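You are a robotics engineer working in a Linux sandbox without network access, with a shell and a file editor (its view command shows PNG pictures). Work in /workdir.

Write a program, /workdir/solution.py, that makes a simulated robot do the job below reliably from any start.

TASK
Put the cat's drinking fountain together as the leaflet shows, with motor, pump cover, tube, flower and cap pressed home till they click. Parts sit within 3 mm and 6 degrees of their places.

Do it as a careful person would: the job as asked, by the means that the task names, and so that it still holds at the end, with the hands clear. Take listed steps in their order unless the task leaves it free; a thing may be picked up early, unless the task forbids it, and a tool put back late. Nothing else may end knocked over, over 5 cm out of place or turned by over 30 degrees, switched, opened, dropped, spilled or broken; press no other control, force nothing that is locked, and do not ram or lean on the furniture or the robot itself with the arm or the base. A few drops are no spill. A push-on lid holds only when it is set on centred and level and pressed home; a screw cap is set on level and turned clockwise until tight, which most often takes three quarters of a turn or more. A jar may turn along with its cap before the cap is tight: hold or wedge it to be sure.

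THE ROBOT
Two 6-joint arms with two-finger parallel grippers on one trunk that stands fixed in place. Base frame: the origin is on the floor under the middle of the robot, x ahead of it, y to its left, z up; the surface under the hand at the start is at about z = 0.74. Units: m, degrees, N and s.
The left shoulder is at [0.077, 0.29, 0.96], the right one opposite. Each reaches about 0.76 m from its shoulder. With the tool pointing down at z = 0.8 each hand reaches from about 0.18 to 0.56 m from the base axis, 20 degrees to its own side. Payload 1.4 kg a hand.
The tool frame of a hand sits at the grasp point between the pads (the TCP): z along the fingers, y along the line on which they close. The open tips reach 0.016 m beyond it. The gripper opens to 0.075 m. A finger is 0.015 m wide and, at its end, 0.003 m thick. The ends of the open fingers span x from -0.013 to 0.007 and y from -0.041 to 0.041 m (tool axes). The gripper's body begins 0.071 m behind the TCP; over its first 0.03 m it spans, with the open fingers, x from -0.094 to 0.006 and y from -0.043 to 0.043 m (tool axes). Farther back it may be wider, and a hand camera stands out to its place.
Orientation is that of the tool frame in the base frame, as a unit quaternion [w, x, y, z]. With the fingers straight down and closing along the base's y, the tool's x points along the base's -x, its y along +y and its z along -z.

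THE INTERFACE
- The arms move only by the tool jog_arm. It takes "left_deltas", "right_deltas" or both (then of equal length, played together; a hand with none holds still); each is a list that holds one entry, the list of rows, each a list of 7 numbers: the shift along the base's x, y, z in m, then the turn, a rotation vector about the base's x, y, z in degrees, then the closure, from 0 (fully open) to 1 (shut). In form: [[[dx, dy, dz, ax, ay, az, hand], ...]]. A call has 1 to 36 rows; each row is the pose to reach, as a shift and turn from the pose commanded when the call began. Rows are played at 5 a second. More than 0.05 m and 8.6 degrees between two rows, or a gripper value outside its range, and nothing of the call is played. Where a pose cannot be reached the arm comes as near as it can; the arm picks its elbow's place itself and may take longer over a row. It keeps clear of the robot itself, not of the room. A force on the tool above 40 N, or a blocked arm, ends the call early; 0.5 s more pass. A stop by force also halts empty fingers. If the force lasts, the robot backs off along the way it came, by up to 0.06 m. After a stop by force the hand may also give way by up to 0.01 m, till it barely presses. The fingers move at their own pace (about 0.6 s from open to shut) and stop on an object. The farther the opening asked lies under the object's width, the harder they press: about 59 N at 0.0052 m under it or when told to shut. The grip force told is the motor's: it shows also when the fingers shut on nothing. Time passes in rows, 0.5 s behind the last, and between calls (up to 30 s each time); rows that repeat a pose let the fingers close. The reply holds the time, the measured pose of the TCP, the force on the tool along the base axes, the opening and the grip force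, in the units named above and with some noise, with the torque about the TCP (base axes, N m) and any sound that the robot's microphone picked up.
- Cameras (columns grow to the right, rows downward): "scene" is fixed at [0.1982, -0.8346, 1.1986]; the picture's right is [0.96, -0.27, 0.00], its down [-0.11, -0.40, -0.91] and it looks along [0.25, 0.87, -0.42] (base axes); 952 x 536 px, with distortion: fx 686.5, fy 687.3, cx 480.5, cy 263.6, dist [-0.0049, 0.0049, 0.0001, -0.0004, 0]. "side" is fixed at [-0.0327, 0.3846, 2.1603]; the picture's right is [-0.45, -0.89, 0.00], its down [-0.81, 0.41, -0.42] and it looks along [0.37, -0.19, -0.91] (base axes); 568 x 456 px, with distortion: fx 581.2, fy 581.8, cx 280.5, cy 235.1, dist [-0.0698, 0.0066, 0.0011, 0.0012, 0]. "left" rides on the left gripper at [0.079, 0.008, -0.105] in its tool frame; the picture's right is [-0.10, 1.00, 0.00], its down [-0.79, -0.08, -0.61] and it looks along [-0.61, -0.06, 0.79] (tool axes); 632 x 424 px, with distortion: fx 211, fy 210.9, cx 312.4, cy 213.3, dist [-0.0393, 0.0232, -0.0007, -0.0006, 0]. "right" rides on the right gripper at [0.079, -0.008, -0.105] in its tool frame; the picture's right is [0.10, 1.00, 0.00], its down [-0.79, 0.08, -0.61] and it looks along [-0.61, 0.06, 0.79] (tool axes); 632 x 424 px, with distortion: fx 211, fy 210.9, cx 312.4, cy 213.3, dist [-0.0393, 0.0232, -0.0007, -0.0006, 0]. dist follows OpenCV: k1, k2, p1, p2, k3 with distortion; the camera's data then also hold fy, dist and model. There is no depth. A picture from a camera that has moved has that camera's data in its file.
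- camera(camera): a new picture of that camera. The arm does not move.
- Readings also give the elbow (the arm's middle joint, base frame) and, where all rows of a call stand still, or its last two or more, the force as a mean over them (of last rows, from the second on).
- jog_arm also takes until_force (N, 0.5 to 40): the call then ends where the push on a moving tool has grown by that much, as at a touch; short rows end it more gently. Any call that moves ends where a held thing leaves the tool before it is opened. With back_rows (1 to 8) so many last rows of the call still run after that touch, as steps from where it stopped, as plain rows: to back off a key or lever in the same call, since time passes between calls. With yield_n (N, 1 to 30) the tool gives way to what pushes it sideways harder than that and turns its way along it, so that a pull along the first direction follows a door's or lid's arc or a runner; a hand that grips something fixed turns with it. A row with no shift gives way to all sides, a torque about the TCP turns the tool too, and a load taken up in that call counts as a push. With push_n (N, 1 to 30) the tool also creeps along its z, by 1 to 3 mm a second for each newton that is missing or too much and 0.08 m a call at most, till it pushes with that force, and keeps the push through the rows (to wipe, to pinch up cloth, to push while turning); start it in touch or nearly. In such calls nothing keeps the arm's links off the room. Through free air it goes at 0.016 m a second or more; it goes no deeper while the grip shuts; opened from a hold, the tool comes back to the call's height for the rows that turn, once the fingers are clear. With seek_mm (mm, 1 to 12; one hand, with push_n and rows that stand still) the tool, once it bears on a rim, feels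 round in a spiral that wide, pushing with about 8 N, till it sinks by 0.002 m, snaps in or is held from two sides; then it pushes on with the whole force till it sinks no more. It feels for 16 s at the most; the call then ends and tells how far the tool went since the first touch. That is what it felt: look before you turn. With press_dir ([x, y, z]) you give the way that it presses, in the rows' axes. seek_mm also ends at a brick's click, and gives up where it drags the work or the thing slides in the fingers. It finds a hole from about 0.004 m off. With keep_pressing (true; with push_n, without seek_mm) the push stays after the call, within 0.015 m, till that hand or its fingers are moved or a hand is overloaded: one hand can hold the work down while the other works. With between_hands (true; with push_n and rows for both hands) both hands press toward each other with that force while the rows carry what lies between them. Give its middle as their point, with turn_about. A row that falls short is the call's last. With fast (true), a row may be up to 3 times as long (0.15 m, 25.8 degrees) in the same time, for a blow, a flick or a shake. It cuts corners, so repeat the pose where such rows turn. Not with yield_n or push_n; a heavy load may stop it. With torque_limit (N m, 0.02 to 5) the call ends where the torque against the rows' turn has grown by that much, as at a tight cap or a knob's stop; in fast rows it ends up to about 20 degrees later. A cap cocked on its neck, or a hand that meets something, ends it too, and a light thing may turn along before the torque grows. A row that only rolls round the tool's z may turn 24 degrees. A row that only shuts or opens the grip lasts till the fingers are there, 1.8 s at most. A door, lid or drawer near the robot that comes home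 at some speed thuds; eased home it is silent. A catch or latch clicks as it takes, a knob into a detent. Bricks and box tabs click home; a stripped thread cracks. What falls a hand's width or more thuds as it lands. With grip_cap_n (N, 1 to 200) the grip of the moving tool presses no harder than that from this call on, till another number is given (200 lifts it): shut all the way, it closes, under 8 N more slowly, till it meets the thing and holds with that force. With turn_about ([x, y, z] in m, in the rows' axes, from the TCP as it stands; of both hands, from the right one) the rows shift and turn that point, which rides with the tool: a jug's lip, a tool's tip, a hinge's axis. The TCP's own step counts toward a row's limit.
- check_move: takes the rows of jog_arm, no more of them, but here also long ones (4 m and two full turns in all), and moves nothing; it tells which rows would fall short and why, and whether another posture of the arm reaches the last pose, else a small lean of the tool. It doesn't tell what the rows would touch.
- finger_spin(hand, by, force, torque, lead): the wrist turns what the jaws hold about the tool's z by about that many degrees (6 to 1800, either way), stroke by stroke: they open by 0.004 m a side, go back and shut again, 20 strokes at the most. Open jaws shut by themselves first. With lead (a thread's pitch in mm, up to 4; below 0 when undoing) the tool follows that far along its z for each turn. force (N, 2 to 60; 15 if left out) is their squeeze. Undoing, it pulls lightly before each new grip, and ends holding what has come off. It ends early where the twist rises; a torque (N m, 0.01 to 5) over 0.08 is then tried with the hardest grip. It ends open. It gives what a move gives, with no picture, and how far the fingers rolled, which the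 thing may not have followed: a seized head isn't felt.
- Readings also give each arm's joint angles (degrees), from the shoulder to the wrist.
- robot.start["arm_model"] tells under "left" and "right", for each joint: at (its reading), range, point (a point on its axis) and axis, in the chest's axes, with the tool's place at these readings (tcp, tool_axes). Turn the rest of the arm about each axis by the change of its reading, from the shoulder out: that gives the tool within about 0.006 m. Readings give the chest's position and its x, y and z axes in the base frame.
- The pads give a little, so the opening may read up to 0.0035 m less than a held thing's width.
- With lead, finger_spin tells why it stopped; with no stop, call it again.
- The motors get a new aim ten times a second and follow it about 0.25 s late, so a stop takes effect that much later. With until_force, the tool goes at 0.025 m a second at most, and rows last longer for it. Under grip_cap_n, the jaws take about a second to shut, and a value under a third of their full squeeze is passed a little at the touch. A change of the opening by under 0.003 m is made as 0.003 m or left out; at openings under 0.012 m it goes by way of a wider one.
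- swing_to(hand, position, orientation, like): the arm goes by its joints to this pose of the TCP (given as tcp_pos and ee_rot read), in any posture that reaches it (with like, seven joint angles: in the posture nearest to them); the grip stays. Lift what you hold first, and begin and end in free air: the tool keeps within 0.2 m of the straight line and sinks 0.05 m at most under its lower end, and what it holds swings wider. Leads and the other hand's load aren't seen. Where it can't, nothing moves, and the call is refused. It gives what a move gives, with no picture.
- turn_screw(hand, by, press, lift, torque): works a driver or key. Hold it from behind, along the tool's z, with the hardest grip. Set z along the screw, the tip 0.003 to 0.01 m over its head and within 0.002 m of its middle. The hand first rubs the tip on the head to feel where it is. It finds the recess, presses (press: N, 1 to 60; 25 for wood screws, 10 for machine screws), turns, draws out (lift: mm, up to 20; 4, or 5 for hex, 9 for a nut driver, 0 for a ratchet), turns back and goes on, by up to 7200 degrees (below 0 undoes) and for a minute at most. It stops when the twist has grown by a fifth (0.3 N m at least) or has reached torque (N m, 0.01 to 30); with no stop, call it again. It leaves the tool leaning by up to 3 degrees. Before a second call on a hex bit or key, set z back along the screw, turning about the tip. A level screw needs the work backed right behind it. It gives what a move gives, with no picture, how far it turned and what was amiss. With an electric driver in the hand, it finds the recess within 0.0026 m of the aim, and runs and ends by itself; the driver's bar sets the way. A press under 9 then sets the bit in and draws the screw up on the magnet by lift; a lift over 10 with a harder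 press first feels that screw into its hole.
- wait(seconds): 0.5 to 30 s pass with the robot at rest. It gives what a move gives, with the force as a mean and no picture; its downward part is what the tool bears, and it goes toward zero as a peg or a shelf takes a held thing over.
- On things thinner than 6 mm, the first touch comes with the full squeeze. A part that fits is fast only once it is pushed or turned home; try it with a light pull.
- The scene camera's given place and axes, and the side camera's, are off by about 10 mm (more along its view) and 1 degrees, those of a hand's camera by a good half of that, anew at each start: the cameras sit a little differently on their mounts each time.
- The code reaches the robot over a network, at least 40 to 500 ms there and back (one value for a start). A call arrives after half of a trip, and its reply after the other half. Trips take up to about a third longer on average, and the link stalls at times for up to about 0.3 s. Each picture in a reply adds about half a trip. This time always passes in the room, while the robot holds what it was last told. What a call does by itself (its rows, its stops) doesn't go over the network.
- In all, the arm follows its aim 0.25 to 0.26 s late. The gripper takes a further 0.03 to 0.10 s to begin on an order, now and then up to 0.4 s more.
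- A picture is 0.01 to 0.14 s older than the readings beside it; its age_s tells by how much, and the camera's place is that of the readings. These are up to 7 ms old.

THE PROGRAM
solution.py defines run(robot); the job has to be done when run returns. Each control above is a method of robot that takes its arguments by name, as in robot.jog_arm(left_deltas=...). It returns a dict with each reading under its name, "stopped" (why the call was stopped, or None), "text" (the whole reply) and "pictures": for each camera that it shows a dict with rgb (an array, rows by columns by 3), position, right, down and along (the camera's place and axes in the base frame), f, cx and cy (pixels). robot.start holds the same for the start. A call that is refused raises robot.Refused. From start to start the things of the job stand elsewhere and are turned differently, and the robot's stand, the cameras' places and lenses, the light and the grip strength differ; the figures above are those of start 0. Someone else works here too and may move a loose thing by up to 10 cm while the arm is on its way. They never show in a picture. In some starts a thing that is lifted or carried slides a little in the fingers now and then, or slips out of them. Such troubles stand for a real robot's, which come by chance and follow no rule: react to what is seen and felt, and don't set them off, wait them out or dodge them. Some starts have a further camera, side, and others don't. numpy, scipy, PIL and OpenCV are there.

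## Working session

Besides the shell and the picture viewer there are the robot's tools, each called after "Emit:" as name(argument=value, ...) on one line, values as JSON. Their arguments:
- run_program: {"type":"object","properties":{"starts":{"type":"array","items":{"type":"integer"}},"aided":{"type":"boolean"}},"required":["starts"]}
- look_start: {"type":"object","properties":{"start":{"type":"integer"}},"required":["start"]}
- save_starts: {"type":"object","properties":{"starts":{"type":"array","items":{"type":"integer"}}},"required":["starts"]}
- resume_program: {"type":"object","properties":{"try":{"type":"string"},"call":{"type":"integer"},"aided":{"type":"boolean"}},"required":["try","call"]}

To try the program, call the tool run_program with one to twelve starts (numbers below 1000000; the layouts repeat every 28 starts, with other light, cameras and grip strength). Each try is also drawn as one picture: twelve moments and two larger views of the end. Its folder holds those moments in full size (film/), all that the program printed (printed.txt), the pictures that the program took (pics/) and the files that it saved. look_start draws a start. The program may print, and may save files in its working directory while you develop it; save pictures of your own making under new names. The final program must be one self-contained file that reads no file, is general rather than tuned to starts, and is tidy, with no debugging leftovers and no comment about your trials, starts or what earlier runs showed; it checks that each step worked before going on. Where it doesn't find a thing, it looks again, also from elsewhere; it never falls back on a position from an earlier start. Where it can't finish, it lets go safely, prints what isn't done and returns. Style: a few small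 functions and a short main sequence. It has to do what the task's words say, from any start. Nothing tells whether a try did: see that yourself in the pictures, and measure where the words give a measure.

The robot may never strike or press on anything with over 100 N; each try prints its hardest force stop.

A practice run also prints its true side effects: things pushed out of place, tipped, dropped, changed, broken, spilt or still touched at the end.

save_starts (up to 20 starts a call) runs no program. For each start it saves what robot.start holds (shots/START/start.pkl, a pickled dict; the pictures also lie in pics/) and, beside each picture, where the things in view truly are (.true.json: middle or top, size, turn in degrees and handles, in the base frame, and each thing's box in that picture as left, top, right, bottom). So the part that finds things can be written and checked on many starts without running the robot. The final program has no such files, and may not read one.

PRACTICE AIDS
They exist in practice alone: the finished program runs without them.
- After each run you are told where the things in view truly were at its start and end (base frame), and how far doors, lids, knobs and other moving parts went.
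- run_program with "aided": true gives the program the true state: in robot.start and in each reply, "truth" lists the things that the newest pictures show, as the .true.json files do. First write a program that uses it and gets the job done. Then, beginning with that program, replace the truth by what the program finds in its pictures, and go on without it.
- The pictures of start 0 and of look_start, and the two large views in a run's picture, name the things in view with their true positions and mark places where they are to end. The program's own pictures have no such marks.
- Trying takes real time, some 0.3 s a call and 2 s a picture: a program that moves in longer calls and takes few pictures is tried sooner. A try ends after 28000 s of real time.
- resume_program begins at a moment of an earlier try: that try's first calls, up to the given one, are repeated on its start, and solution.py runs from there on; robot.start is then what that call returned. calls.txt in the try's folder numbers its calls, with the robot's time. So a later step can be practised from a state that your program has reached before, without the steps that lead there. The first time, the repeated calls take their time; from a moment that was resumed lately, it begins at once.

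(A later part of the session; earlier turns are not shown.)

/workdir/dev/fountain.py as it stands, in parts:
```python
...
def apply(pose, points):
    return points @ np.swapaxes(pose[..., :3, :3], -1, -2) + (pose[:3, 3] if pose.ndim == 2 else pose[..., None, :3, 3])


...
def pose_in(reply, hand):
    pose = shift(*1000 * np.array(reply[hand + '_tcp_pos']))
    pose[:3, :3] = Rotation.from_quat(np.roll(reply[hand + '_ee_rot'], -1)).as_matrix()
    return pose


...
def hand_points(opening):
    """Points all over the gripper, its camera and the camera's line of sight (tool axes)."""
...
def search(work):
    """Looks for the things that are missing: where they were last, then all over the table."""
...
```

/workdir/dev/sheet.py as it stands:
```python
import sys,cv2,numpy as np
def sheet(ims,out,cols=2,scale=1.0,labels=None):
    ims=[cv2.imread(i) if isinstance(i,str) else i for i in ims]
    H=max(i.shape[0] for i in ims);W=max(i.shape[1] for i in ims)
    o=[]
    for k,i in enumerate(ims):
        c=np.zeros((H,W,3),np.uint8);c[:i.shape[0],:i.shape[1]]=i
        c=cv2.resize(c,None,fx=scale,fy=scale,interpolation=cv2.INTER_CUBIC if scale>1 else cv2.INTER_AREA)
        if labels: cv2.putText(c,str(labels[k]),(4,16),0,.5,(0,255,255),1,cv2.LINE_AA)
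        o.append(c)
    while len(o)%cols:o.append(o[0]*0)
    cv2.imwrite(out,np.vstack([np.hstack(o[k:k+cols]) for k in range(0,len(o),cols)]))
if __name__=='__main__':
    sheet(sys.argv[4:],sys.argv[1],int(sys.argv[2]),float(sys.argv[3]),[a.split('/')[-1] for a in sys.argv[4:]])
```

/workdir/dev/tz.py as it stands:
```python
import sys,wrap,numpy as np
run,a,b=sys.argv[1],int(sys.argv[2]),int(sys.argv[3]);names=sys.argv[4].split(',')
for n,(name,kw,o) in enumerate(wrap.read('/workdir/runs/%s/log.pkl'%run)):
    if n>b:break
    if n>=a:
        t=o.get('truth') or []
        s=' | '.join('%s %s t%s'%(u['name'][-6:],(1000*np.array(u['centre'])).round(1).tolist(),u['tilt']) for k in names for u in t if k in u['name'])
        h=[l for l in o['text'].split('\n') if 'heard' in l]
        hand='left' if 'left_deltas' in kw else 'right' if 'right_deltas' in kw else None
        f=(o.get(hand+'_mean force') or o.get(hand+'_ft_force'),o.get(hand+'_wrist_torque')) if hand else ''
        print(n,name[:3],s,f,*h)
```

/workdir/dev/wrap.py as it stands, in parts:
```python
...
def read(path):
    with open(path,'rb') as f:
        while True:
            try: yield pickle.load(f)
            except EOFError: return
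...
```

```bash
cd /workdir/dev; grep -A12 "def come_to_watch" ../src_bak1/j_act.py; for r in 021_start4 021_start8; do grep -v " jog \| look \| watch " ../runs/$r/trace.txt | grep -A12 "COME_TO" | grep "COME\|SINK\|seated\|TROUBLE" | cut -c1-100; done;  ./q 021_start8 395 412 150
```

```text
#552 COME_TO_WATCH  right
#569 SINK left 59 6
#589  seated filter holder off [0.9 0.  0.5] ([0.799, 0.826], 0, -79.0) 101.0 check 1070/0.88 0.1 [ 
#625 SINK right 62 6
#635  seated filter off [ 1.7 -0.5  0.1] ([0.802, 0.819], 0, -45.0) 101.0 check 125/0.89 0.4 [ 0.1 -
#737 COME_TO_WATCH  left
#765 SINK right 72.7 6
#782  seated dish off [ 0.8 -0.9 -0.4] ([0.813, 0.848], 0, 102.0) 101.0 check 477/0.82 0.1 [-0.  -0.
#844 SINK right 117.6 6
#871 SINK right 117.6 6
#458 COME_TO_WATCH  right
#480 SINK left 59 6
#530 SINK left 59 6
#564 SINK left 59 6
#581  seated filter holder off [-0.  -0.2  0.5] ([0.799, 0.826], 0, -92.0) -2.0 check 1042/0.91 0.1 
#602 SINK right 62 6
#791 COME_TO_WATCH  left
#844 SINK right 72.7 6
#861  seated dish off [-1.   0.8 -0.4] ([0.813, 0.848], 0, -92.0) -2.0 check 463/0.78 0.1 [ 0.   0.1
#895 SINK right 117.6 6
#906 SINK right 117.6 6
#917  seated flower off [0.1 1.4 0.8] ([0.859, 0.886], 0, 58.0) -2.0 check 66/0.85 0.6 [ 0.4 -0.3  0
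#395 r sink [402.7 69.4 799.9] L[0.4 -0.5 0.1] F 0.6 w 24.8 e[-0.8 -0.2 0.] f34.6/35 t0.1/1
#396 r sink [403.4 69. 798.2] L[-0.3 -0.1 -0.7] F 0.2 w 24.8 e[-1.5 1.2 0.7] f32.9/34 t0.1/1
#397 r sink [403.8 69.7 795.5] L[-0.7 -0.8 -0.4] F 2.4 w 24.8 e[-1. 0.4 0.4] f30.1/31 t0.2/1
#398 r sink [403.8 70.1 794.9] L[-0.7 -1.2 -2.4] F 6.0 w 24.8 e[-1.1 0. 0.9] f29.6/31 t0.4/1
#399 r unload [403.7 69.7 795.8] L[-0.6 -0.8 -0.5] F 0.3 w 24.8 e[-0.9 0.5 1.1] f30.5/32 t0.2/1
#400 @r [0. 0.1 0.9 0.1 -0.1 0.] h1.00 e[-0.8 0.3 -0.2] f31.7/32 t0.1/1 basi 296/92
#400 RELEASE right 36
#401 r set_fingers [403.1 70.3 796.3] L[0.1 -1.2 -0.2] F 1.3 w 35.6 e[-1.1 0.9 -23.8] f31.4/8 t0.3/0
#402 r release [402.8 69.3 815.8] L[0.4 -0.3 2.4] F -0.6 w 35.6 
#403 @r [-0.5 0.1 -1.1 -0.1 -0. 0.] basi 438/85
#403 seated float off [-1. 1.6 -0.4] ([0.748, 0.766], 0, -72.0) -2.0 check 5/1.00 0.7 [0.2 0.6 0.2 -0. -0. -0.] due 0
#403 NEXT_MOVE filter holder[644.8 346.5 753.4] None
#403 plan left lean 30 r 581 joints [-3. 74. 39. 42. 93. -0.] to [0. 0. 59.] True
#403 PICK left filter holder[644.8 346.5 753.4] [-1.4 5.3 26.9]
#405 r travel [305.9 -414.7 970.4] L[-0.8 0.3 2.] F -0.1 w 35.6 
#406 l travel [638.4 345.8 809.2] L[1. 0.2 2.5] F -0.7 w 38.3 
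#407 l set_fingers [639.1 346.1 810.2] L[-0.7 -0.3 -0.9] F -0.5 w 44.6 
#408 @l [-4.5 -0.9 0.3 -0.2 0. -0.] 
#409 l steer [641.6 346.7 794.4] L[-0.4 -0.1 -3.4] F -0.7 w 44.6 
#410 follow filter holder [650.3 347.6 753.4] -> [650.3 347.6 753.4] False true off [-4.3 -2.6 -0.4]
#410 @l [0. -0. 0. -0. -0. -0.] 
#410 LOSE filter holder [650.3 347.6 753.4] true off [-4.3 -2.6 -0.4]
#410 TROUBLE Trouble the filter holder is not where it was
#411 l travel [556.6 340.9 937.2] L[0. 0. 0.] F -1.2 w 44.6 stopped in row 14 (left hand): the arm was blocked; the commanded pose is now the measured
#412 l travel [555.4 340.3 941.6] L[-1.9 -0.4 -1.5] F -1.2 w 44.6 
```

```bash
cd /workdir/dev; grep -n "def come_to_watch" -A14 ../runs/019_start1/used.txt; python tz.py 021_start8 409 413 holder | cut -c1-200; python - <<'E'
import wrap
for n,(name,kw,o) in enumerate(wrap.read('/workdir/runs/021_start8/log.pkl')):
    if n in(409,411,412):
        print(n,o['left_joint angles'],o['left_tcp_pos'])
    if n==411:
        import numpy as np
        print(np.round(np.array(kw['left_deltas'][0])[:22]*[1000,1000,1000,1,1,1,1],1).tolist());print(o['text'][:900])
    if n>412:break
E
./q 021_start8 458 582 130 | grep -v "@" | grep "watch\|SINK\|sink\|TROUBLE\|travel" | cut -c1-110
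```

```text
1345:def come_to_watch(work, arm):
1346-    """Brings a free hand to where it sees the fountain from the side."""
1347-    middle = work.basin.middle
1348-    arm.opening = WIDEST
1349-    travel(work, arm, lookout(arm, bearing_of(arm, middle), max(arm.distance(middle) - 220, 240), 920, 15), 'watching')
1350-
1351-
1352-def tour(work, lookouts):
1353-    """Yields a view from each lookout, with the fingers wide open."""
1354-    for arm, spot in lookouts:
1355-        go(work, arm, lookout(arm, *spot))
1356-        if arm.opening < WIDEST:
1357-            arm.set_fingers(WIDEST)
1358-        yield arm.view()
1359-
409 jog holder [646.0, 345.0, 753.0] t0 ([2.71, 0.38, -0.65], [0.0, 0.04, 0.03])
410 cam holder [646.0, 345.0, 753.0] t0 
411 jog holder [646.0, 345.0, 753.0] t0 ([-3.95, -0.41, -1.16], [0.0, 0.02, -0.02])
412 jog holder [646.0, 345.0, 753.0] t0 ([-2.7, -0.27, -1.23], [-0.02, -0.01, 0.01])
413 jog holder [646.0, 345.0, 753.0] t0 ([-0.72, -0.06, -0.48], [0.01, 0.0, -0.02])
409 [-3.0, 77.8, 0.0, 24.1, 53.1, 93.4, -0.8] [0.6504, 0.3414, 0.7877]
411 [-3.1, 46.0, 0.0, 51.3, 61.6, 93.1, -1.0] [0.5648, 0.3371, 0.9317]
[[-3.0, -0.2, 17.6, 0.0, -0.0, -0.0, 0.4], [-3.0, -0.2, 17.6, 0.0, -0.0, -0.0, 0.4], [-3.0, -0.2, 17.6, 0.0, -0.0, -0.0, 0.4], [-7.1, -0.4, 20.0, -0.0, 0.6, -0.0, 0.4], [-15.4, -0.8, 39.8, -0.1, 1.2, 0.0, 0.4], [-24.8, -1.3, 59.1, -0.1, 1.8, -0.0, 0.4], [-35.5, -1.9, 77.9, -0.1, 2.4, 0.0, 0.4], [-47.2, -2.5, 96.2, -0.2, 3.0, -0.0, 0.4], [-60.0, -3.1, 113.9, -0.2, 3.6, -0.0, 0.4], [-73.9, -3.9, 130.9, -0.2, 4.2, 0.0, 0.4], [-88.7, -4.7, 147.1, -0.3, 4.8, 0.0, 0.4], [-88.7, -5.3, 147.1, -0.5, 4.8, -0.6, 0.4], [-88.7, -5.3, 147.1, -0.5, 4.8, -0.6, 0.4], [-88.7, -5.3, 147.1, -0.5, 4.8, -0.6, 0.4]]
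time_s: 806.9
left_tcp_pos: [0.5648, 0.3371, 0.9317]
left_ee_rot: [0.182, -0.024, 0.982, 0.033]
left_ft_force: [-2.5, -0.5, -1.2]
left_mean force: [-3.95, -0.41, -1.16]
left_wrist_torque: [0.0, 0.02, -0.02]
left_width: 0.0446
left_grip_force: 0.0
left_joint angles: [-3.1, 46.0, 0.0, 51.3, 61.6, 93.1, -1.0]
left_elbow: [0.2699, 0.311, 1.143]
right_tcp_pos: [0.3055, -0.4146, 0.971]
right_ee_rot: [0.005, 0.248, 0.969, -0.003]
right_ft_force: [0.1, -0.2, 0.0]
right_mean force: [-0.24, 0.2, 0.38]
right_wrist_torque: [0.03, -0.03, -0.01]
right_width: 0.0356
right_grip_force: 0.0
right_joint angles: [-25.4, 8.7, 0.0, 97.1, 73.5, 90.2, 3.3]
right_elbow: [0.1141, -0.3261, 1.2209]
left joints allow a turn about the tool's z of: [120.0, -120.0]
chest position: [-0.0001, 0.0, 0.96]
chest axes: [[1.0, 0.0, 0.0], [0.0, 1.0, 0.0], [0.0, 0.0, 1.0]]
stops so far: 1
stopped in row 14 (left hand): the arm 
412 [-3.1, 46.6, 0.0, 49.1, 63.7, 92.9, -1.2] [0.5636, 0.3365, 0.9363]
#459 l travel [307.3 415.6 973.] L[-1.8 -1.7 1.2] F -1.5 w 27.4 e[2.3 1.8 -1.6] f206.3/178 t14.9/14
#460 r travel [507.9 -100.6 985.] L[1.1 1. 1.2] F 0.3 w 74.6 
#461 r come_to_watch [507.9 -100.5 984.9] L[0. -0.1 0.1] F 0.8 w 74.6 
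#464 l travel [449.8 67.5 916.8] L[4.3 0.7 -0.2] F -1.9 w 27.4 e[0.2 -0.6 -3.7] f149.9/145 t0.8/1
#466 watch e[-0.6 -1.7 1.2] f145.1/145 t0.8/1
#469 watch e[0.1 -1.3 1.3] f140.0/141 t0.3/0
#473 watch e[-0.6 -1.3 1.2] f133.1/134 t0.2/0
#476 watch e[-0.6 -1.3 2.1] f133.2/134 t0.2/0
#480 watch e[0. -1.7 1.6] f132.7/134 t0.2/0
#480 SINK left 59 6
#481 l sink [453.5 69.5 892.3] L[-1.2 -0.5 1.9] F -0.9 w 27.4 e[-0.2 -2.8 1.9] f125.4/127 t0.2/0
#482 l sink [454.2 69.2 887.7] L[-1.9 -0.1 -0.4] F -0.5 w 27.4 e[-0.9 -2.5 2.5] f120.8/123 t0.4/0
#483 l sink [453.9 69.5 886.9] L[-1.6 -0.4 -6.6] F 0.2 w 27.4 e[-0.6 -2.7 2.3] f120.0/122 t0.4/0 left hand out
#484 l sink [453.8 69.5 886.7] L[-1.5 -0.4 -13.5] F -1.1 w 27.4 e[-0.5 -2.8 2.4] f119.9/122 t0.4/0 left hand o
#485 l sink [453.8 69.5 886.7] L[-1.5 -0.4 -20.5] F -0.3 w 27.4 e[-0.5 -2.8 2.4] f119.9/122 t0.4/0 left hand o
#486 l sink [453.8 69.5 886.6] L[-1.6 -0.4 -27.4] F -0.9 w 27.4 e[-0.5 -2.8 2.5] f119.8/122 t0.4/0 left hand o
#487 l sink [453.8 69.5 886.6] L[-1.6 -0.4 -34.4] F -1.3 w 27.4 e[-0.5 -2.8 1.5] f119.8/122 t0.4/0 left hand o
#488 l sink [453.8 69.6 886.5] L[-1.6 -0.5 -41.3] F -0.7 w 27.4 e[-0.5 -2.9 1.6] f119.7/122 t0.4/0 left hand o
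#489 l sink [453.7 69.6 886.5] L[-1.5 -0.5 -48.2] F -1.0 w 27.4 e[-0.4 -2.9 1.6] f119.7/122 t0.4/0 left hand o
#490 l sink [453.7 69.6 886.5] L[-1.5 -0.4 -55.2] F -0.8 w 27.4 e[-0.4 -2.9 1.6] f119.7/122 t0.4/0 left hand o
#491 l sink [453.7 69.6 886.4] L[-1.6 -0.4 -62.1] F -1.2 w 27.4 e[-0.4 -2.9 1.7] f119.6/122 t0.4/0 left hand o
#492 l sink [453.7 69.6 886.4] L[-1.6 -0.4 -69.1] F -1.2 w 27.4 e[-0.4 -2.9 1.7] f119.6/122 t0.4/0 left hand o
#493 l sink [453.7 69.6 886.4] L[-1.6 -0.4 -76.1] F -1.3 w 27.4 e[-0.4 -2.9 1.7] f119.6/121 t0.4/0 left hand o
#494 l sink [453.7 69.6 886.3] L[-1.6 -0.4 -83.] F -1.4 w 27.4 e[-0.4 -2.9 1.8] f119.5/121 t0.4/0 left hand ou
#495 l sink [453.7 69.6 886.3] L[-1.6 -0.4 -90.] F -1.6 w 27.4 e[-0.4 -2.9 1.8] f119.5/121 t0.4/0 left hand ou
#496 l sink [453.7 69.6 886.3] L[-1.7 -0.4 -97.] F -1.4 w 27.4 e[-0.4 -2.9 1.8] f119.5/121 t0.4/0 left hand ou
#497 l sink [453.7 69.6 886.3] L[-1.7 -0.4 -104.] F -0.7 w 27.4 e[-0.4 -2.9 1.8] f119.5/121 t0.4/0 left hand o
#498 l sink [453.7 69.6 886.3] L[-1.7 -0.3 -111.] F -0.4 w 27.4 e[-0.4 -2.9 1.8] f119.5/121 t0.4/0 left hand o
#499 l sink [453.6 69.3 886.] L[-1.6 -0. -117.7] F -1.3 w 27.4 e[-0.3 -2.5 2.1] f119.2/121 t0.4/0 left hand ou
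#500 l sink [453.6 69.3 886.] L[-1.6 -0. -124.7] F -1.5 w 27.4 e[-0.3 -2.5 2.1] f119.2/121 t0.4/0 left hand ou
#501 l sink [453.6 69.3 886.] L[-1.7 -0. -131.7] F -1.1 w 27.4 e[-0.3 -2.5 2.1] f119.2/121 t0.4/0 left hand ou
#502 l sink [453.6 69.3 886.] L[-1.7 -0. -138.7] F -1.8 w 27.4 e[-0.3 -2.5 2.1] f119.2/121 t0.4/0 left hand ou
#503 l sink [453.6 69.3 886.] L[-1.7 0. -145.7] F -0.6 w 27.4 e[-0.3 -2.5 2.1] f119.2/121 t0.4/0 left hand out
#504 l sink [453.6 69.3 886.] L[-1.7 0. -152.7] F -0.9 w 27.4 e[-0.3 -2.5 2.1] f119.2/121 t0.4/0 left hand out
#505 l sink [453.6 69.3 886.] L[-1.7 0. -159.7] F -0.7 w 27.4 e[-0.3 -2.5 2.1] f119.2/121 t0.4/0 left hand out
#506 l sink [453.6 69.3 885.9] L[-1.8 0. -166.6] F -0.9 w 27.4 e[-0.3 -2.5 2.2] f119.1/121 t0.4/0 left hand ou
#507 l sink [453.6 69.3 885.9] L[-1.8 0.1 -173.6] F -1.2 w 27.4 e[-0.3 -2.5 2.2] f119.1/121 t0.4/0 left hand o
#508 l sink [453.6 69.3 885.9] L[-1.8 0.1 -180.6] F -1.2 w 27.4 e[-0.3 -2.5 2.2] f119.1/121 t0.4/0 left hand o
#509 l sink [453.6 69.3 885.9] L[-1.8 0.1 -187.6] F -1.0 w 27.4 e[-0.3 -2.5 2.2] f119.1/121 t0.4/0 left hand o
#510 l sink [453.6 69.3 885.9] L[-1.9 0.1 -194.6] F -0.8 w 27.4 e[-0.3 -2.5 2.2] f119.1/121 t0.4/0 left hand o
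#512 watch e[-0.5 -2.8 2.8] f118.4/121 t0.3/0
#520 watch e[-0.5 -2.3 3.1] f123.1/126 t0.2/0
#527 watch e[-0.4 -2.4 2.4] f122.8/125 t0.3/0
#530 SINK left 59 6
#531 l sink [453.9 68.5 889.5] L[-6.8 -9.3 -223.4] F -1.6 w 27.4 e[-0.3 -2.4 2.5] f122.7/125 t0.3/0 left hand 
#532 l sink [453.9 68.5 889.5] L[-6.8 -9.3 -230.4] F -0.9 w 27.4 e[-0.3 -2.4 2.5] f122.7/125 t0.3/0 left hand 
#533 l sink [453.9 68.5 889.5] L[-6.9 -9.3 -237.4] F -1.1 w 27.4 e[-0.3 -2.4 2.5] f122.7/125 t0.3/0 left hand 
#534 l sink [453.9 68.5 889.5] L[-6.9 -9.3 -244.4] F -1.4 w 27.4 e[-0.3 -2.4 2.5] f122.7/125 t0.3/0 left hand 
#535 l sink [453.9 68.5 889.5] L[-6.9 -9.2 -251.4] F -1.6 w 27.4 e[-0.3 -2.4 2.5] f122.7/125 t0.3/0 left hand 
#536 l sink [453.9 68.8 888.2] L[-6.9 -9.5 -257.1] F -1.1 w 27.4 e[-0.3 -2.7 2.8] f121.4/124 t0.3/0 left hand 
#537 l sink [453.9 68.8 888.2] L[-6.9 -9.5 -264.1] F -1.3 w 27.4 e[-0.3 -2.7 2.8] f121.4/124 t0.3/0 left hand 
#538 l sink [453.8 68.8 888.2] L[-6.9 -9.5 -271.1] F -0.5 w 27.4 e[-0.2 -2.7 2.8] f121.4/124 t0.3/0 left hand 
#539 l sink [453.8 68.8 888.1] L[-6.9 -9.5 -278.] F -0.9 w 27.4 e[-0.2 -2.7 2.9] f121.3/124 t0.3/0 left hand o
#540 l sink [453.8 68.8 888.1] L[-6.9 -9.5 -285.] F -0.2 w 27.4 e[-0.2 -2.7 2.9] f121.3/124 t0.3/0 left hand o
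#541 l sink [453.8 68.8 888.1] L[-6.9 -9.5 -292.] F -0.5 w 27.4 e[-0.2 -2.7 2.9] f121.3/124 t0.3/0 left hand o
#542 l sink [453.8 68.8 888.1] L[-6.9 -9.5 -299.] F -1.5 w 27.4 e[-0.2 -2.7 2.9] f121.3/124 t0.3/0 left hand o
#543 l sink [453.8 68.8 888.] L[-7. -9.5 -305.9] F -1.2 w 27.4 e[-0.2 -2.7 3.] f121.2/124 t0.3/0 left hand out
#544 l sink [453.8 68.8 888.] L[-7. -9.4 -312.9] F -0.7 w 27.4 e[-0.2 -2.7 3.] f121.2/124 t0.3/0 left hand out
#545 l sink [453.8 68.8 888.] L[-7. -9.4 -319.9] F -0.7 w 27.4 e[-0.2 -2.7 3.] f121.2/124 t0.3/0 left hand out
#546 l sink [453.8 68.8 888.] L[-7. -9.4 -326.9] F -1.8 w 27.4 e[-0.2 -2.7 3.] f121.2/124 t0.3/0 left hand out
#547 l sink [453.7 69.5 884.] L[-6.9 -10.1 -329.9] F -1.5 w 27.4 e[-1.1 -3.4 3.] f117.2/120 t0.3/0
#548 l sink [453.7 69.5 884.] L[-7. -10.1 -336.9] F -1.5 w 27.4 e[-1.1 -3.4 3.] f117.2/120 t0.3/0 left hand ou
#549 l sink [453.7 69.5 884.] L[-7. -10.1 -343.9] F -1.5 w 27.4 e[-1.1 -3.4 3.] f117.2/120 t0.3/0 left hand ou
#550 l sink [453.7 69.5 884.] L[-7. -10.1 -350.9] F -0.5 w 27.4 e[-1.1 -3.4 3.] f117.2/120 t0.3/0 left hand ou
#551 l sink [453.7 69.5 884.] L[-7. -10.1 -357.9] F -0.6 w 27.4 e[-1.1 -3.4 3.] f117.2/120 t0.3/0 left hand ou
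#552 l sink [453.7 69.5 884.] L[-7. -10.1 -364.9] F -0.8 w 27.4 e[-1.1 -3.4 3.] f117.2/120 t0.3/0 left hand ou
#553 l sink [453.7 69.5 884.] L[-7.1 -10. -371.8] F -1.6 w 27.4 e[-1.1 -3.4 3.] f117.2/120 t0.3/0 left hand ou
#554 l sink [453.7 69.5 884.] L[-7.1 -10. -378.8] F -1.2 w 27.4 e[-1.1 -3.4 3.] f117.2/120 t0.3/0 left hand ou
#555 l sink [453.7 69.5 884.] L[-7.1 -10. -385.8] F -2.1 w 27.4 e[-1.1 -3.4 3.] f117.2/120 t0.3/0 left hand ou
#556 l sink [453.7 69.5 884.] L[-7.1 -10. -392.8] F -2.0 w 27.4 e[-1.1 -3.4 3.] f117.2/120 t0.3/0 left hand ou
#557 l sink [453.7 69.5 884.] L[-7.1 -10. -399.8] F -1.6 w 27.4 e[-1.1 -3.4 3.] f117.2/120 t0.3/0 left hand ou
#558 l sink [453.7 69.5 884.] L[-7.1 -10. -406.8] F -2.1 w 27.4 e[-1.1 -3.4 3.] f117.2/120 t0.3/0 left hand ou
#559 l sink [453.7 69.5 884.] L[-7.2 -10. -413.8] F -2.3 w 27.4 e[-1.1 -3.4 3.] f117.2/120 t0.3/0 left hand ou
#560 l sink [454.1 70.4 878.2] L[-7.5 -10.9 -414.9] F -0.5 w 27.4 e[-1.5 -3.4 2.9] f111.3/114 t0.2/0
#562 watch e[-1.2 -2.4 3.3] f110.9/114 t0.2/0
#564 SINK left 59 6
#565 l sink [454.3 68.3 881.6] L[-8.3 -11.3 -420.9] F -1.3 w 27.4 e[-0.2 -2.4 3.3] f114.8/118 t0.2/0 left hand
#566 l sink [453.9 68.3 875.2] L[-7.9 -11.3 -421.5] F -0.3 w 27.4 e[-0.8 -2.4 3.8] f108.4/112 t0.2/0
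#567 l sink [453.9 68.9 868.6] L[-7.9 -11.9 -421.9] F -0.7 w 27.4 e[-0.8 -2. 3.4] f101.7/105 t0.2/0
#568 l sink [453.3 69.1 861.3] L[-7.4 -12.1 -421.6] F -0.4 w 27.4 e[-0.2 -2.2 3.7] f94.4/98 t0.2/0
#569 l sink [453.1 69.2 852.8] L[-7.2 -12.2 -420.1] F -1.3 w 27.4 e[-1. -2.2 3.2] f85.9/89 t0.2/0
#570 l sink [453.8 69. 846.7] L[-7.8 -12. -420.9] F -1.1 w 27.4 e[-0.6 -2. 3.3] f79.8/84 t0.2/0
#571 l sink [453.7 69.3 839.9] L[-7.7 -12.3 -421.2] F -0.2 w 27.4 e[-0.5 -2.4 4.] f73.1/77 t0.1/0
#572 l sink [453.1 68.6 833.] L[-7.1 -11.7 -421.3] F -0.4 w 27.4 e[0.1 -1.7 4.] f66.2/70 t0.1/0
#573 l sink [452.7 68.4 828.2] L[-6.7 -11.4 -420.2] F -1.0 w 27.4 e[0.5 -1.5 3.8] f61.3/65 t0.2/0
#574 l sink [453. 68.7 826.2] L[-7. -11.7 -420.7] F -0.8 w 27.4 e[0.2 -1.8 3.8] f59.3/63 t0.2/0
#575 l sink [453.4 68.5 824.3] L[-7.4 -11.5 -421.3] F -1.3 w 27.4 e[-0.2 -1.6 3.7] f57.5/61 t0.1/0
#576 l sink [453.2 69.2 822.1] L[-7.2 -12.1 -421.6] F -0.6 w 27.4 e[-0. -2.2 3.9] f55.3/59 t0.1/0
#578 watch e[-0.9 -0.3 3.3] f55.9/59 t0.1/0
#582 l travel [304.8 414.9 971.3] L[-8.1 -12.6 -421.] F -0.3 w 38.3 
```

```bash
cd /workdir/dev; cat > aa.py <<'E'
from lab import *
import wrap
from scipy.spatial.distance import cdist
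for run in sys.argv[1:]:
    out=[];best=(1e9,)
    for n,(name,kw,o) in enumerate(wrap.read('/workdir/runs/%s/log.pkl'%run)):
        if name!='jog_arm':continue
        L,R=pose_in(o,'left'),pose_in(o,'right')
        if norm((L-R)[:3,3])>330:continue
        P=hand_points(75.);a,b=apply(L,hand_points(round(1000*o['left_width']))),apply(R,hand_points(round(1000*o['right_width'])));D=cdist(a,b);i,j=np.unravel_index(D.argmin(),D.shape)
        e=(round(D.min()),n,apply(inv(L),a[i]).round(),apply(inv(R),b[j]).round())
        if 'other arm' in o['text']:
            if not out or abs(out[-1][0]-e[0])>2 or n-out[-1][1]>60:out.append(e)
        elif e[0]<best[0] :best=e
    print(run,'closest free',best)
    for e in out:print('   blocked',e)
E
python aa.py 021_start4 021_start8 021_start12 019_start1
```

```text
021_start4 closest free (67, 558, array([-96., -20., -54.]), array([-47.,  43., -27.]))
021_start8 closest free (3, 467, array([-140.,  -35., -135.]), array([-88.,  43., -50.]))
   blocked (13, 483, array([-140.,  -35., -135.]), array([-80.,  44., -46.]))
   blocked (13, 544, array([-140.,  -35., -135.]), array([-80.,  44., -46.]))
   blocked (16, 548, array([-140.,  -35., -135.]), array([-73.,  44., -42.]))
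021_start12 closest free (12, 781, array([-61., -43., -70.]), array([-140.,   35., -135.]))
   blocked (20, 347, array([-140.,   35., -135.]), array([-44.,  43., -70.]))
   blocked (6, 377, array([-61., -43., -70.]), array([-60.,  44., -34.]))
   blocked (33, 401, array([-140.,  -35., -135.]), array([-96.,  43., -54.]))
   blocked (21, 438, array([-140.,   35., -135.]), array([-44.,  43., -70.]))
   blocked (16, 452, array([-140.,   35., -135.]), array([-44.,  43., -70.]))
   blocked (13, 798, array([-61., -43., -70.]), array([-140.,   35., -135.]))
   blocked (13, 871, array([-61., -43., -70.]), array([-140.,   35., -135.]))
   blocked (13, 932, array([-61., -43., -70.]), array([-140.,   35., -135.]))
   blocked (15, 993, array([-44., -43., -70.]), array([-140.,   35., -135.]))
   blocked (19, 1011, array([-44., -43., -70.]), array([-140.,   35., -135.]))
   blocked (22, 1025, array([-73., -43., -42.]), array([-140.,    0., -135.]))
019_start1 closest free (48, 1356, array([-140.,  -35., -135.]), array([ -10.,   30., -240.]))
```

```bash
cd /workdir/dev; cat > cs.py <<'E'
import sys,re
key=sys.argv[1]
for run in sys.argv[2:]:
    on=False;line=''
    for l in open('/workdir/runs/%s/trace.txt'%run):
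        if 'PICK' in l:kind=l
        if ' SINK ' in l and key in kind and not re.search(r'SINK \w+ (0\.0|-5|[0-9.e-]+ 3$)',l):on=True;line=run+' '+l.split()[0]+' '+l.split()[2][0]
        elif on and ' jog ' in l:
            m=re.search(r'jog \w (\w+).*F (\S+) w \S+ relerr \[(.*)\] foot (\S+)/(\S+) tilt \S+/(\S+)',l)
            if m:line+=(' e[%s]'%' '.join(m[3].split()[:2]) if line.count('|')==0 else '')+' |%s%.0f %s t%s'%('u' if m[1]=='unload' else '',float(m[2]),m[5],m[6])
        elif on:print(line);on=False
E
python cs.py cartridge 021_start4 021_start8 021_start12 019_start1 019_start12 019_start5 019_start4 015_start0 015_start2 015_start19 015_start7 015_start9 015_start17; grep -h "out of reach" ../runs/*/trace.txt | sed 's/.*out of reach//;s/[0-9]//g' | cut -c30-100 | sort | uniq -c | sort -rn | head
```

```text
021_start4 #407 l e[0.3 -1.] |3 17 t0 |7 17 t0 |14 17 t1 |18 15 t4 |21 13 t8 |4 9 t12
021_start4 #459 l e[-0.4 1.] |0 16 t0 |4 15 t0 |5 13 t0 |8 12 t0 |10 12 t0 |11 11 t0 |13 9 t1 |16 9 t1 |20 9 t1 |23 9 t1 |24 9 t1 |26 9 t1 |28 9 t1 |28 9 t1 |u16 9 t1 |u9 9 t1 |u2 9 t1
021_start8 #335 l e[-0.3 -0.1] |0 16 t0 |3 15 t0 |5 12 t1 |7 11 t1 |7 10 t1 |10 9 t1 |13 8 t1 |16 8 t0 |19 8 t0 |22 8 t0 |24 8 t0 |28 8 t0 |u11 8 t0 |u4 8 t0
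021_start12 #269 r e[-0.1 0.7] |1 15 t1 |4 15 t1 |6 12 t1 |11 12 t1 |13 11 t1 |15 10 t1 |18 10 t1 |22 10 t1 |23 10 t1 |26 10 t1 |28 10 t1 |u14 10 t1 |u4 10 t1 |u3 10 t1
019_start1 #771 r e[0.4 0.5] |0 14 t1 |-0 11 t1 |5 10 t1 |9 10 t1 |11 10 t1 |u2 10 t1
019_start12 #274 r e[0.7 0.5] |0 16 t1 |4 15 t1 |7 13 t1 |9 12 t1 |12 12 t1 |u5 12 t1 |u2 12 t1
019_start12 #342 r e[-0. -0.6] |1 17 t0 |5 15 t0 |7 14 t0 |7 12 t0 |10 12 t0 |u4 12 t0
019_start12 #380 r e[0.4 1.5] |0 17 t0 |4 15 t0 |6 15 t0 |7 14 t0 |11 12 t0 |u2 12 t0
019_start12 #414 r e[-0.3 -0.2] |2 15 t0 |6 15 t0 |7 14 t0 |7 12 t0 |12 12 t0 |u2 12 t0
019_start5 #438 r e[0.5 1.1] |1 16 t1 |-0 12 t0 |0 10 t0 |5 8 t0 |6 8 t0 |7 8 t0 |11 8 t0 |u2 8 t0
015_start0 #347 r e[-1. 2.2] |0 18 t0 |0 11 t0 |0 6 t0 |0 1 t0 |2 0 t0 |9 0 t0 |u-0 0 t0
015_start0 #411 r e[0.1 1.2] |5 17 t1 |9 16 t1 |11 16 t2 |u6 16 t2 |u4 16 t2
015_start0 #441 r e[0.5 2.1] |2 15 t1 |6 14 t1 |7 12 t1 |10 12 t1 |13 11 t1 |13 10 t1 |14 10 t1 |16 9 t1 |u7 9 t1 |u3 9 t1
015_start2 #452 r e[1.2 1.] |1 16 t1 |4 13 t1 |7 11 t1 |8 11 t1 |8 9 t1 |12 8 t1 |14 8 t1 |20 8 t1 |u6 8 t1 |u3 8 t1
015_start19 #376 l e[-0.6 -0.1] |-0 16 t1 |4 15 t1 |5 14 t1 |6 13 t0 |9 12 t0 |11 11 t0 |12 10 t0 |15 9 t0 |16 8 t0 |u7 8 t0 |u3 8 t0
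    224 m can: row  (row : the arm would meet the other arm; short by . m and .
     10 m can: row  (row : the arm would meet the robot's body; short by . m an
      3 m can: row  (row : joint  at its end ( is at the shoulder); short by . 
      1 m can: row  (row : the arm can't take that pose from this posture; shor
```

```bash
cd /workdir/dev; grep "robot's bo" ../runs/*/trace.txt | cut -c1-90 | awk '{print $1,$4}' | tr '\n' ' '; echo; python cs.py "filter\[" 021_start12 021_start8 021_start4 | cut -c1-150; ./q 021_start12 564 612 150 | grep "@\|plan\|SINK" | cut -c1-150
```

```text
../runs/012_start12/trace.txt:#192 steer ../runs/012_start12/trace.txt:#193 steer ../runs/012_start12/trace.txt:#194 steer ../runs/012_start12/trace.txt:#195 steer ../runs/012_start12/trace.txt:#196 steer ../runs/012_start12/trace.txt:#198 steer ../runs/012_start12/trace.txt:#199 steer ../runs/012_start12/trace.txt:#200 steer ../runs/012_start12/trace.txt:#201 steer ../runs/012_start12/trace.txt:#202 steer 
#564 @l [-0.2 -0.2 -0.6 0.1 -0. -0.1] basi 1063/74
#564 plan left lean 10 r 507 joints [51. 65. 52. 49. 89. -5.] to [38. 38. 62.] True
#567 @l [-0.3 2.1 -1.8 0.1 0.1 0.] basi 345/90
#569 @l [-0. 0.2 0.1 -0.1 -0.1 0.] basi 296/88
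#571 @l [-0.2 -0.3 0.2 -0.1 0.1 -0.] basi 255/73
#574 @l [0.7 0.3 -1.6 -0. -0.2 0.] h0.30 e[-1.4 -1.2 -1.5] f20.6/20 t1.4/0 basi 288/77
#576 @l [-1.2 -1.2 2.5 0.3 -0.4 -0.1] h0.67 e[-2.8 -2.5 -1.7] f154.8/153 t0.3/1 basi 1315/75
#579 @l [0.6 -0.2 0.7 0.2 -0.3 0.] h0.74 e[-2.7 -2.6 -1.2] f82.3/81 t0.5/2 basi 1080/71
#581 @l [0.4 0.4 -0.6 0.2 -0.2 0.1] h0.73 e[-2.8 -1.8 -1.5] f79.6/78 t0.5/2 basi 1082/70
#584 @l [0.7 0.3 0.9 0.1 -0.2 0.1] h0.80 e[-2.7 -1.9 -1.1] f70.2/68 t0.4/2 basi 1048/69
#590 @l [-0.5 -0.3 -0.4 0. -0.1 -0.] h0.79 e[-2.5 -1.8 -1.3] f70.5/69 t0.2/2 basi 1052/69
#590 SINK left 62 6
#596 @l [0.2 0.3 0.8 0. -0.1 0.] h0.62 e[-2.6 -2.6 -2.3] f66.4/61 t0.3/7 basi 1035/70
#600 @l [0.3 0.3 -1.3 0.1 -0.1 0.] h0.71 e[-2.8 -2.6 -2.3] f67.4/62 t0.6/8 basi 1031/70
#605 @l [-0.4 -0.5 0.6 -0. 0. -0.] h0.66 e[-2.5 -2.2 -2.4] f70.5/65 t0.6/7 basi 1060/70
#609 @l [0. 0.1 0.1 0.1 -0.1 0.] h0.71 e[-3.1 -1.8 -2.8] f68.9/64 t0.4/7 basi 1056/69
#609 SINK left 62 6
```

```bash
cd /workdir/dev; cat mkds.py sh2.py dsl.py; ./q 021_start12 571 575 150;  python tz.py 021_start12 590 591 basin,holder,carbon | cut -c1-330
```

```text
# replays runs with the code they ran with and stores each look with the state before and after it
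import sys,os,types,pickle
os.environ.setdefault('OMP_NUM_THREADS','1');os.environ.setdefault('OPENBLAS_NUM_THREADS','1')
import numpy as np,wrap
from multiprocessing import Pool
def state(w): return dict(f=[(t.kind.name,t.pose.copy()) for t in w.fountain],l=[(t.kind.name,t.pose.copy()) for t in w.loose])
def job(run):
    F=types.ModuleType('used');sys.modules['used']=F;exec(open('/workdir/runs/%s/used.txt'%run).read(),F.__dict__)
    P=wrap.Proxy(None,'/workdir/runs/%s/log.pkl'%run,None,None);out=open('ds/%s.pkl'%run,'wb');_look=F.Workplace.look;_view=F.Arm.view;V={};F.print=lambda *a:0
    def view(a):
        t,d=a.tool,a.doubt(a.reading);v=_view(a);pic=dict(P.o['pictures'][a.hand]);pic['rgb']=np.asarray(pic['rgb'],np.uint8)
        V[a.hand]=dict(hand=a.hand,pic=pic,mount=a.mount,width=a.width,reading=a.reading,tool=t,doubt=d,view=v);return v
    F.Arm.view=view
    def look(w,arm):
        V.clear();pre=state(w);pre.update(tool=arm.tool,grip=None if arm.held is None else arm.grip.copy(),doubt=arm.doubt(arm.reading));held=w.loose.index(arm.held) if arm.held else None;h=arm.held
        v=_look(w,arm);post=state(w);post.update(tool=arm.tool,grip=None if arm.held is None else arm.grip.copy())
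        if h is not None and (h not in w.loose or w.loose.index(h)!=held):return v
        fr=sys._getframe(1);names=[]
        while fr and len(names)<4:names.append(fr.f_code.co_name);fr=fr.f_back
        for x in V.values():x['post']=x.pop('view').tool
        own=V.pop(arm.hand)
        pickle.dump(dict(run=run,n=P.n,hand=arm.hand,pic=own['pic'],mount=arm.mount,width=arm.width,reading=arm.reading,pre=pre,post=post,held=held,truth=P.truth,where=names,other=next(iter(V.values()),None)),out)
        return v
    F.Workplace.look=look
    try:F.run(P)
    except BaseException as e:print(run,P.n,repr(e)[:80])
if __name__=='__main__':Pool(2,maxtasksperchild=1).map(job,sys.argv[1:],1)
from dsl import *
run=sys.argv[1];ns=list(map(int,sys.argv[2].split(',')));sc=float(sys.argv[3]);box=tuple(map(int,sys.argv[4].split(',')));ims=[];raw=len(sys.argv)>5
for e in looks(run):
    if ns and e['n']>=ns[0]:
        ns.pop(0);f,l=things_of(e['post']);v=View(e['pic'],e['post']['tool'],e['mount'],e['width'])
        if e['held'] is not None:l[e['held']].pose=v.tool@e['post']['grip']
        ims.append(draw(v,[] if raw else f+l,box,sc,1.3,text=str(e['n'])))
sheet(ims,'../v/a.png',min(len(ims),max(1,int(1950/ims[0].shape[1]))))
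from lab import *
import wrap
KINDS={k.name:k for k in NAMES.values()}
def looks(*runs):
    for f in sorted(glob.glob('ds/*.pkl')):
        if runs and not any(r in f for r in runs): continue
        for e in wrap.read(f):
            if e['run']=='015_start19' and e['n']>760: break
            yield e
def things_of(st): return [Thing(KINDS[n],p.copy()) for n,p in st['f']],[Thing(KINDS[n],p.copy()) for n,p in st['l']]
def true_of(e,t):
    c=[u for u in e['truth'] if NAMES.get(u['name']) is t.kind]
    u=min(c,key=lambda u:norm(1000*np.array(u['centre'])-t.middle)) if c else None
    return u if u and norm(1000*np.array(u['centre'])-t.middle)<15 else None
def anchored(e):
    """view and things placed by the truth"""
    f,l=things_of(e['post']);v=View(e['pic'],e['post']['tool'].copy(),e['mount'],e['width']);held=None if e['held'] is None else l[e['held']]
    if held:held.pose=v.tool@e['post']['grip']
    out=[];offs=[]
    for t in f+l:
        u=true_of(e,t)
        if not u or (u['tilt']>3 and t is not held):continue
        if t.lying: continue
        c=1000*np.array(u['centre']);d=c-t.middle
        if u['tilt']==0 and t is not held and t in l: d[2]=TABLE-t.pose[2,3]
        if t in f and t.kind is not BASIN: d[2]=TABLE+t.kind.home-t.pose[2,3]
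        if t.kind is BASIN:d[2]=TABLE-t.pose[2,3]
        offs.append((norm(t.middle-v.eye),d));t.pose=shifted(t.pose,d)
        if t.kind.square:
            dy=(u['yaw']-angle_of(t.pose[1,0],t.pose[0,0])+45)%90-45;t.pose=t.pose@turn('z',dy)
        out.append(t)
    if offs:v.tool=shifted(v.tool,min(offs,key=lambda o:o[0])[1])
    return v,out,held,f+l
def ids(t,eye):
    n=[len(rim_points(r,eye)[0]) for r in t.kind.rims]+[len(flank_points(s,eye)[0]) for s in t.kind.solids]
    return np.repeat(np.arange(len(n)),n)
#571 @l [-0.2 -0.3 0.2 -0.1 0.1 -0.] basi 255/73
#572 l set_fingers [383.8 -91.6 764.8] L[-0.1 0.8 0.5] F 0.2 w 40.6 
#573 l pick [383.3 -91.5 782.8] L[0.4 0.8 2.6] F -0.9 w 40.6 e[0. -0.2 1.1] f18.0/20 t0.4/0
#574 @l [0.7 0.3 -1.6 -0. -0.2 0.] h0.30 e[-1.4 -1.2 -1.5] f20.6/20 t1.4/0 basi 288/77
#574 INSERT left [38. 38. 62.]
#574 ENTER left [38. 38. 62.]
#575 l travel [433.5 21.2 912.8] L[0.3 1.4 -0.1] F -0.1 w 40.6 e[-76. -13.4 -90.2] f152.3/62 t0.4/0
590 cam  basin [397.0, 48.0, 775.0] t0 | holder [396.0, 48.0, 813.0] t0 | filter [439.0, 16.0, 818.0] t2 | filter [366.0, 4.0, 811.0] t0 | filter [351.0, 77.0, 810.0] t0 | filter [427.0, 93.0, 811.0] t0 
591 jog  basin [397.0, 48.0, 775.0] t0 | holder [396.0, 48.0, 813.0] t0 | filter [439.0, 16.0, 815.0] t2 | filter [366.0, 4.0, 811.0] t0 | filter [351.0, 77.0, 810.0] t0 | filter [427.0, 93.0, 811.0] t0 ([-1.05, 0.93, 1.34], [-0.05, 0.03, -0.02])
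```

```bash
cd /workdir/dev; time python mkds.py 021_start12 021_start4 021_start8 021_start5; python sh2.py 021_start12 571,574,590,596 3.2 170,170,450,400
```

```text
real	3m1.584s
user	4m55.182s
sys	0m9.271s
```

View /workdir/v/a.png

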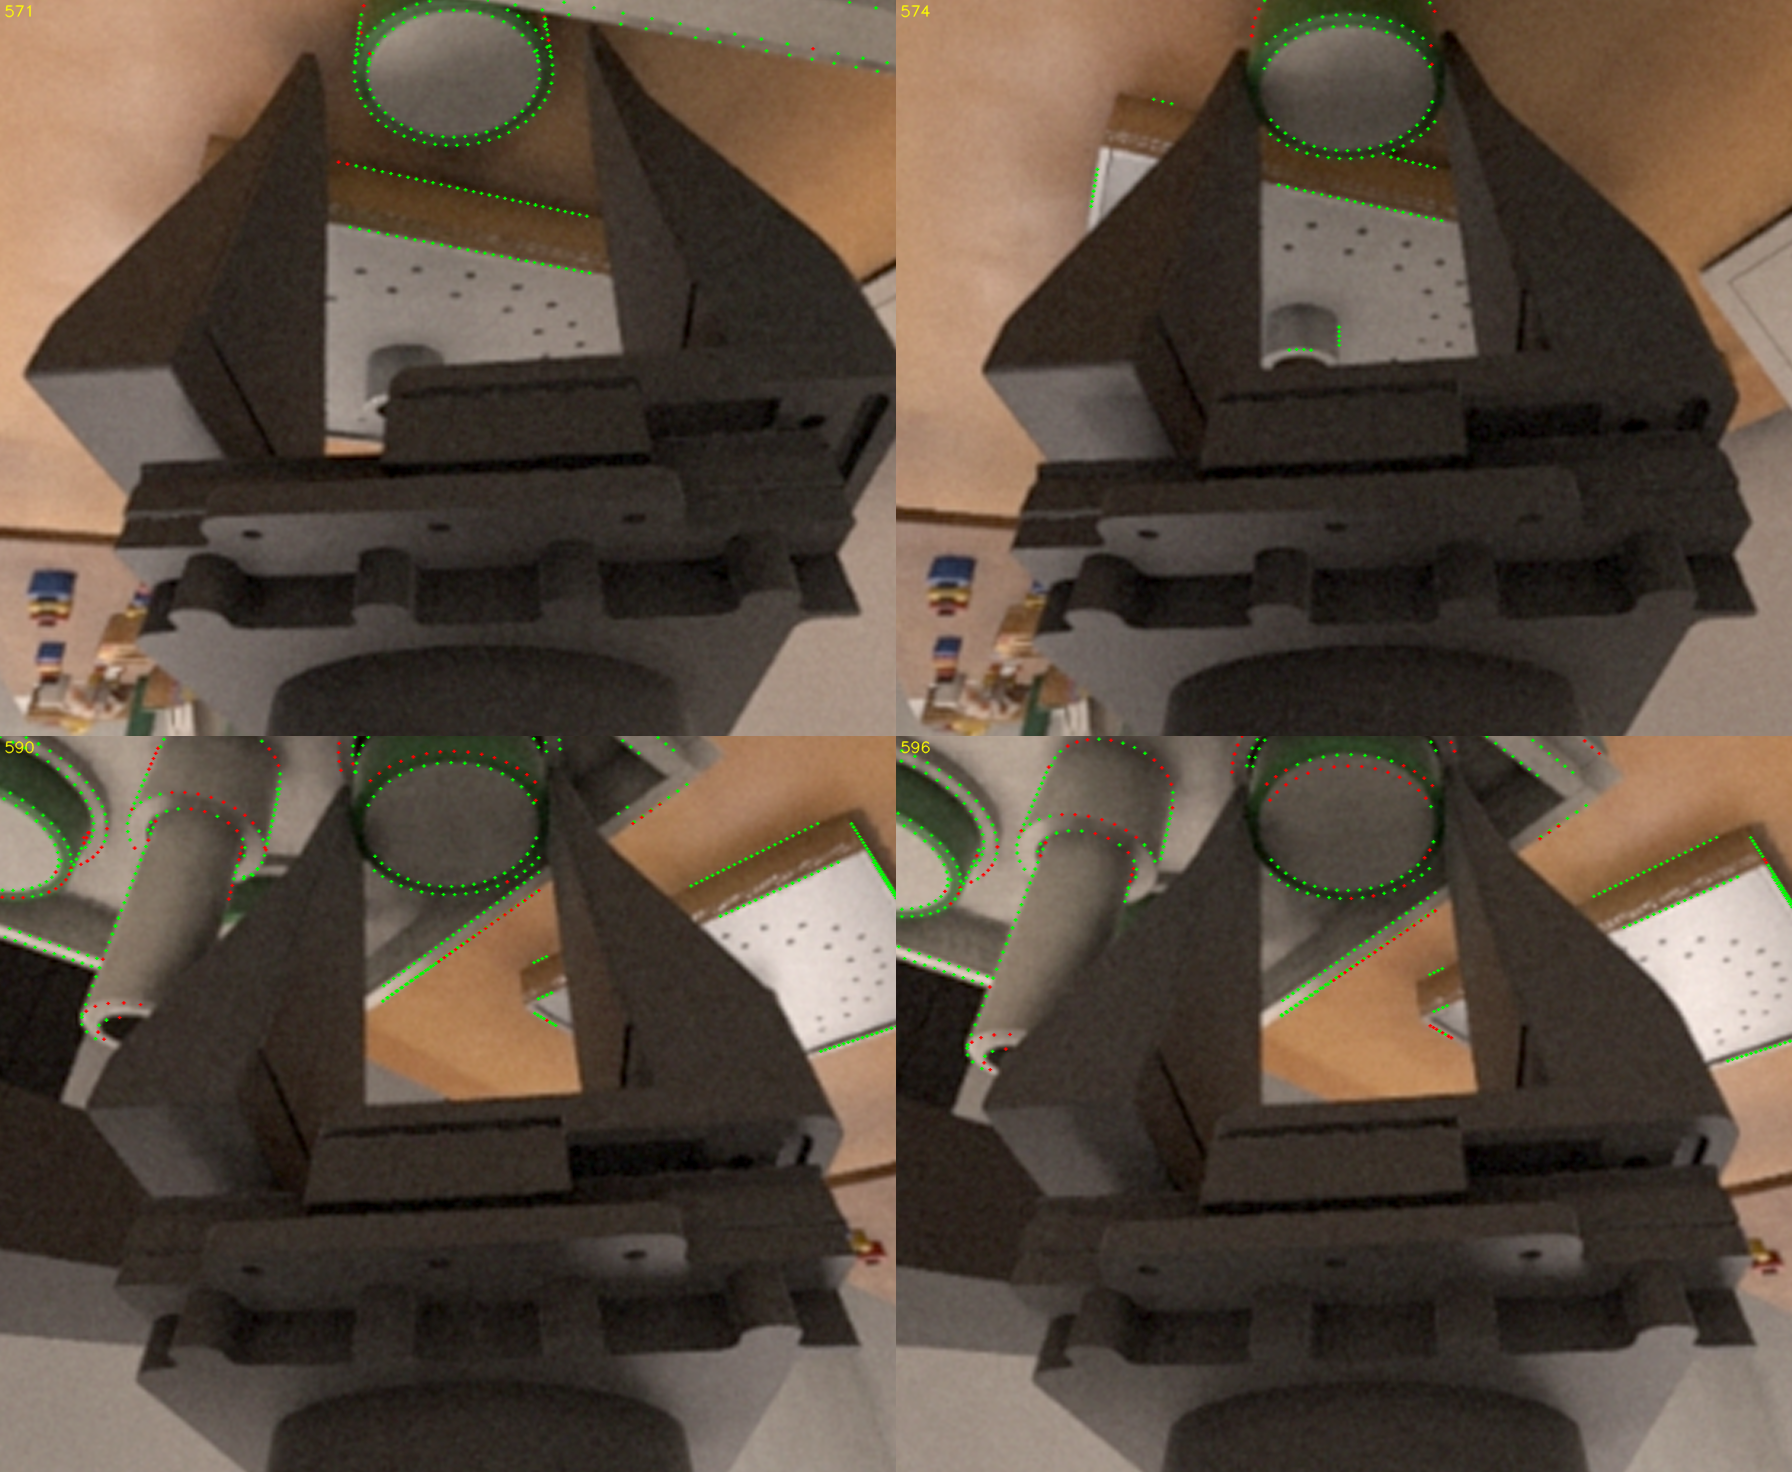

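```bash
cd /workdir/dev; ./q 021_start12 590 686 150 | grep -A0 "SINK\|sink\|unload" | awk '{printf "%s\n",$0}' | grep -B1 "unload" | grep -v "^--" | grep sink | cut -c1-120; python - <<'E'
import wrap,re,numpy as np
tr={int(l.split()[0][1:]):l for l in open('/workdir/runs/021_start12/trace.txt') if ' jog ' in l}
for n,(name,kw,o) in enumerate(wrap.read('/workdir/runs/021_start12/log.pkl')):
    if 590<n<686 and 'sink' in tr.get(n,'') and 'sink' not in tr.get(n+1,''):
        print(n,[(u['centre'],u['tilt']) for u in o['truth'] if 'holder' in u['name'] or 'carbon' in u['name'] and u['centre'][0]>.435],o['left_mean force'])
    if n>686:break
E
```

```text
#594 l sink [433.6 22.3 824.3] L[-0.2 -0.8 -5.2] F 9.9 w 40.6 e[-2. -2.1 0.2] f63.9/62 t0.2/7
#612 l sink [433. 21.7 825.1] L[-0.2 -0.1 -5.7] F 8.8 w 40.6 e[-2.7 -2.6 -0.6] f65.7/62 t0.1/7
#625 l sink [433.8 23.9 823.] L[-0.2 -0.4 -5.2] F 11.9 w 40.6 e[-2.4 -2.4 -0.6] f63.7/61 t0.3/6
#635 l sink [433.7 23.6 823.3] L[-1.7 -0. -6.] F 13.0 w 40.6 e[-2.3 -2.9 0.2] f64.0/61 t0.3/7
#653 l sink [433.6 22.6 824.2] L[0.6 -0.6 -3.9] F 10.0 w 40.6 e[-2.2 -2.6 -0.8] f64.9/61 t0.5/7
#665 l sink [431.7 20.3 825.7] L[-0.6 0.4 -5.9] F 11.8 w 40.6 e[-2.5 -2.2 -0.3] f66.4/63 t0.5/8
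#682 l sink [436. 26.6 824.] L[0.7 -0.6 -4.8] F 8.8 w 40.6 e[-2.6 -2.9 -0.7] f64.8/61 t0.6/7
594 [([0.396, 0.048, 0.812], 0), ([0.44, 0.016, 0.813], 7)] [0.43, 0.82, 9.91]
612 [([0.396, 0.048, 0.812], 0), ([0.439, 0.015, 0.814], 7)] [-2.09, 2.22, 8.83]
625 [([0.396, 0.048, 0.812], 0), ([0.44, 0.017, 0.812], 6)] [0.99, -1.37, 11.91]
635 [([0.396, 0.048, 0.812], 0), ([0.44, 0.016, 0.813], 7)] [1.4, -1.2, 13.04]
653 [([0.396, 0.048, 0.812], 0), ([0.44, 0.016, 0.813], 7)] [1.49, -0.66, 10.0]
665 [([0.396, 0.048, 0.812], 0), ([0.438, 0.014, 0.815], 8)] [2.0, -1.14, 11.82]
682 [([0.396, 0.048, 0.812], 0), ([0.442, 0.019, 0.813], 7)] [-1.09, -0.87, 8.84]
```

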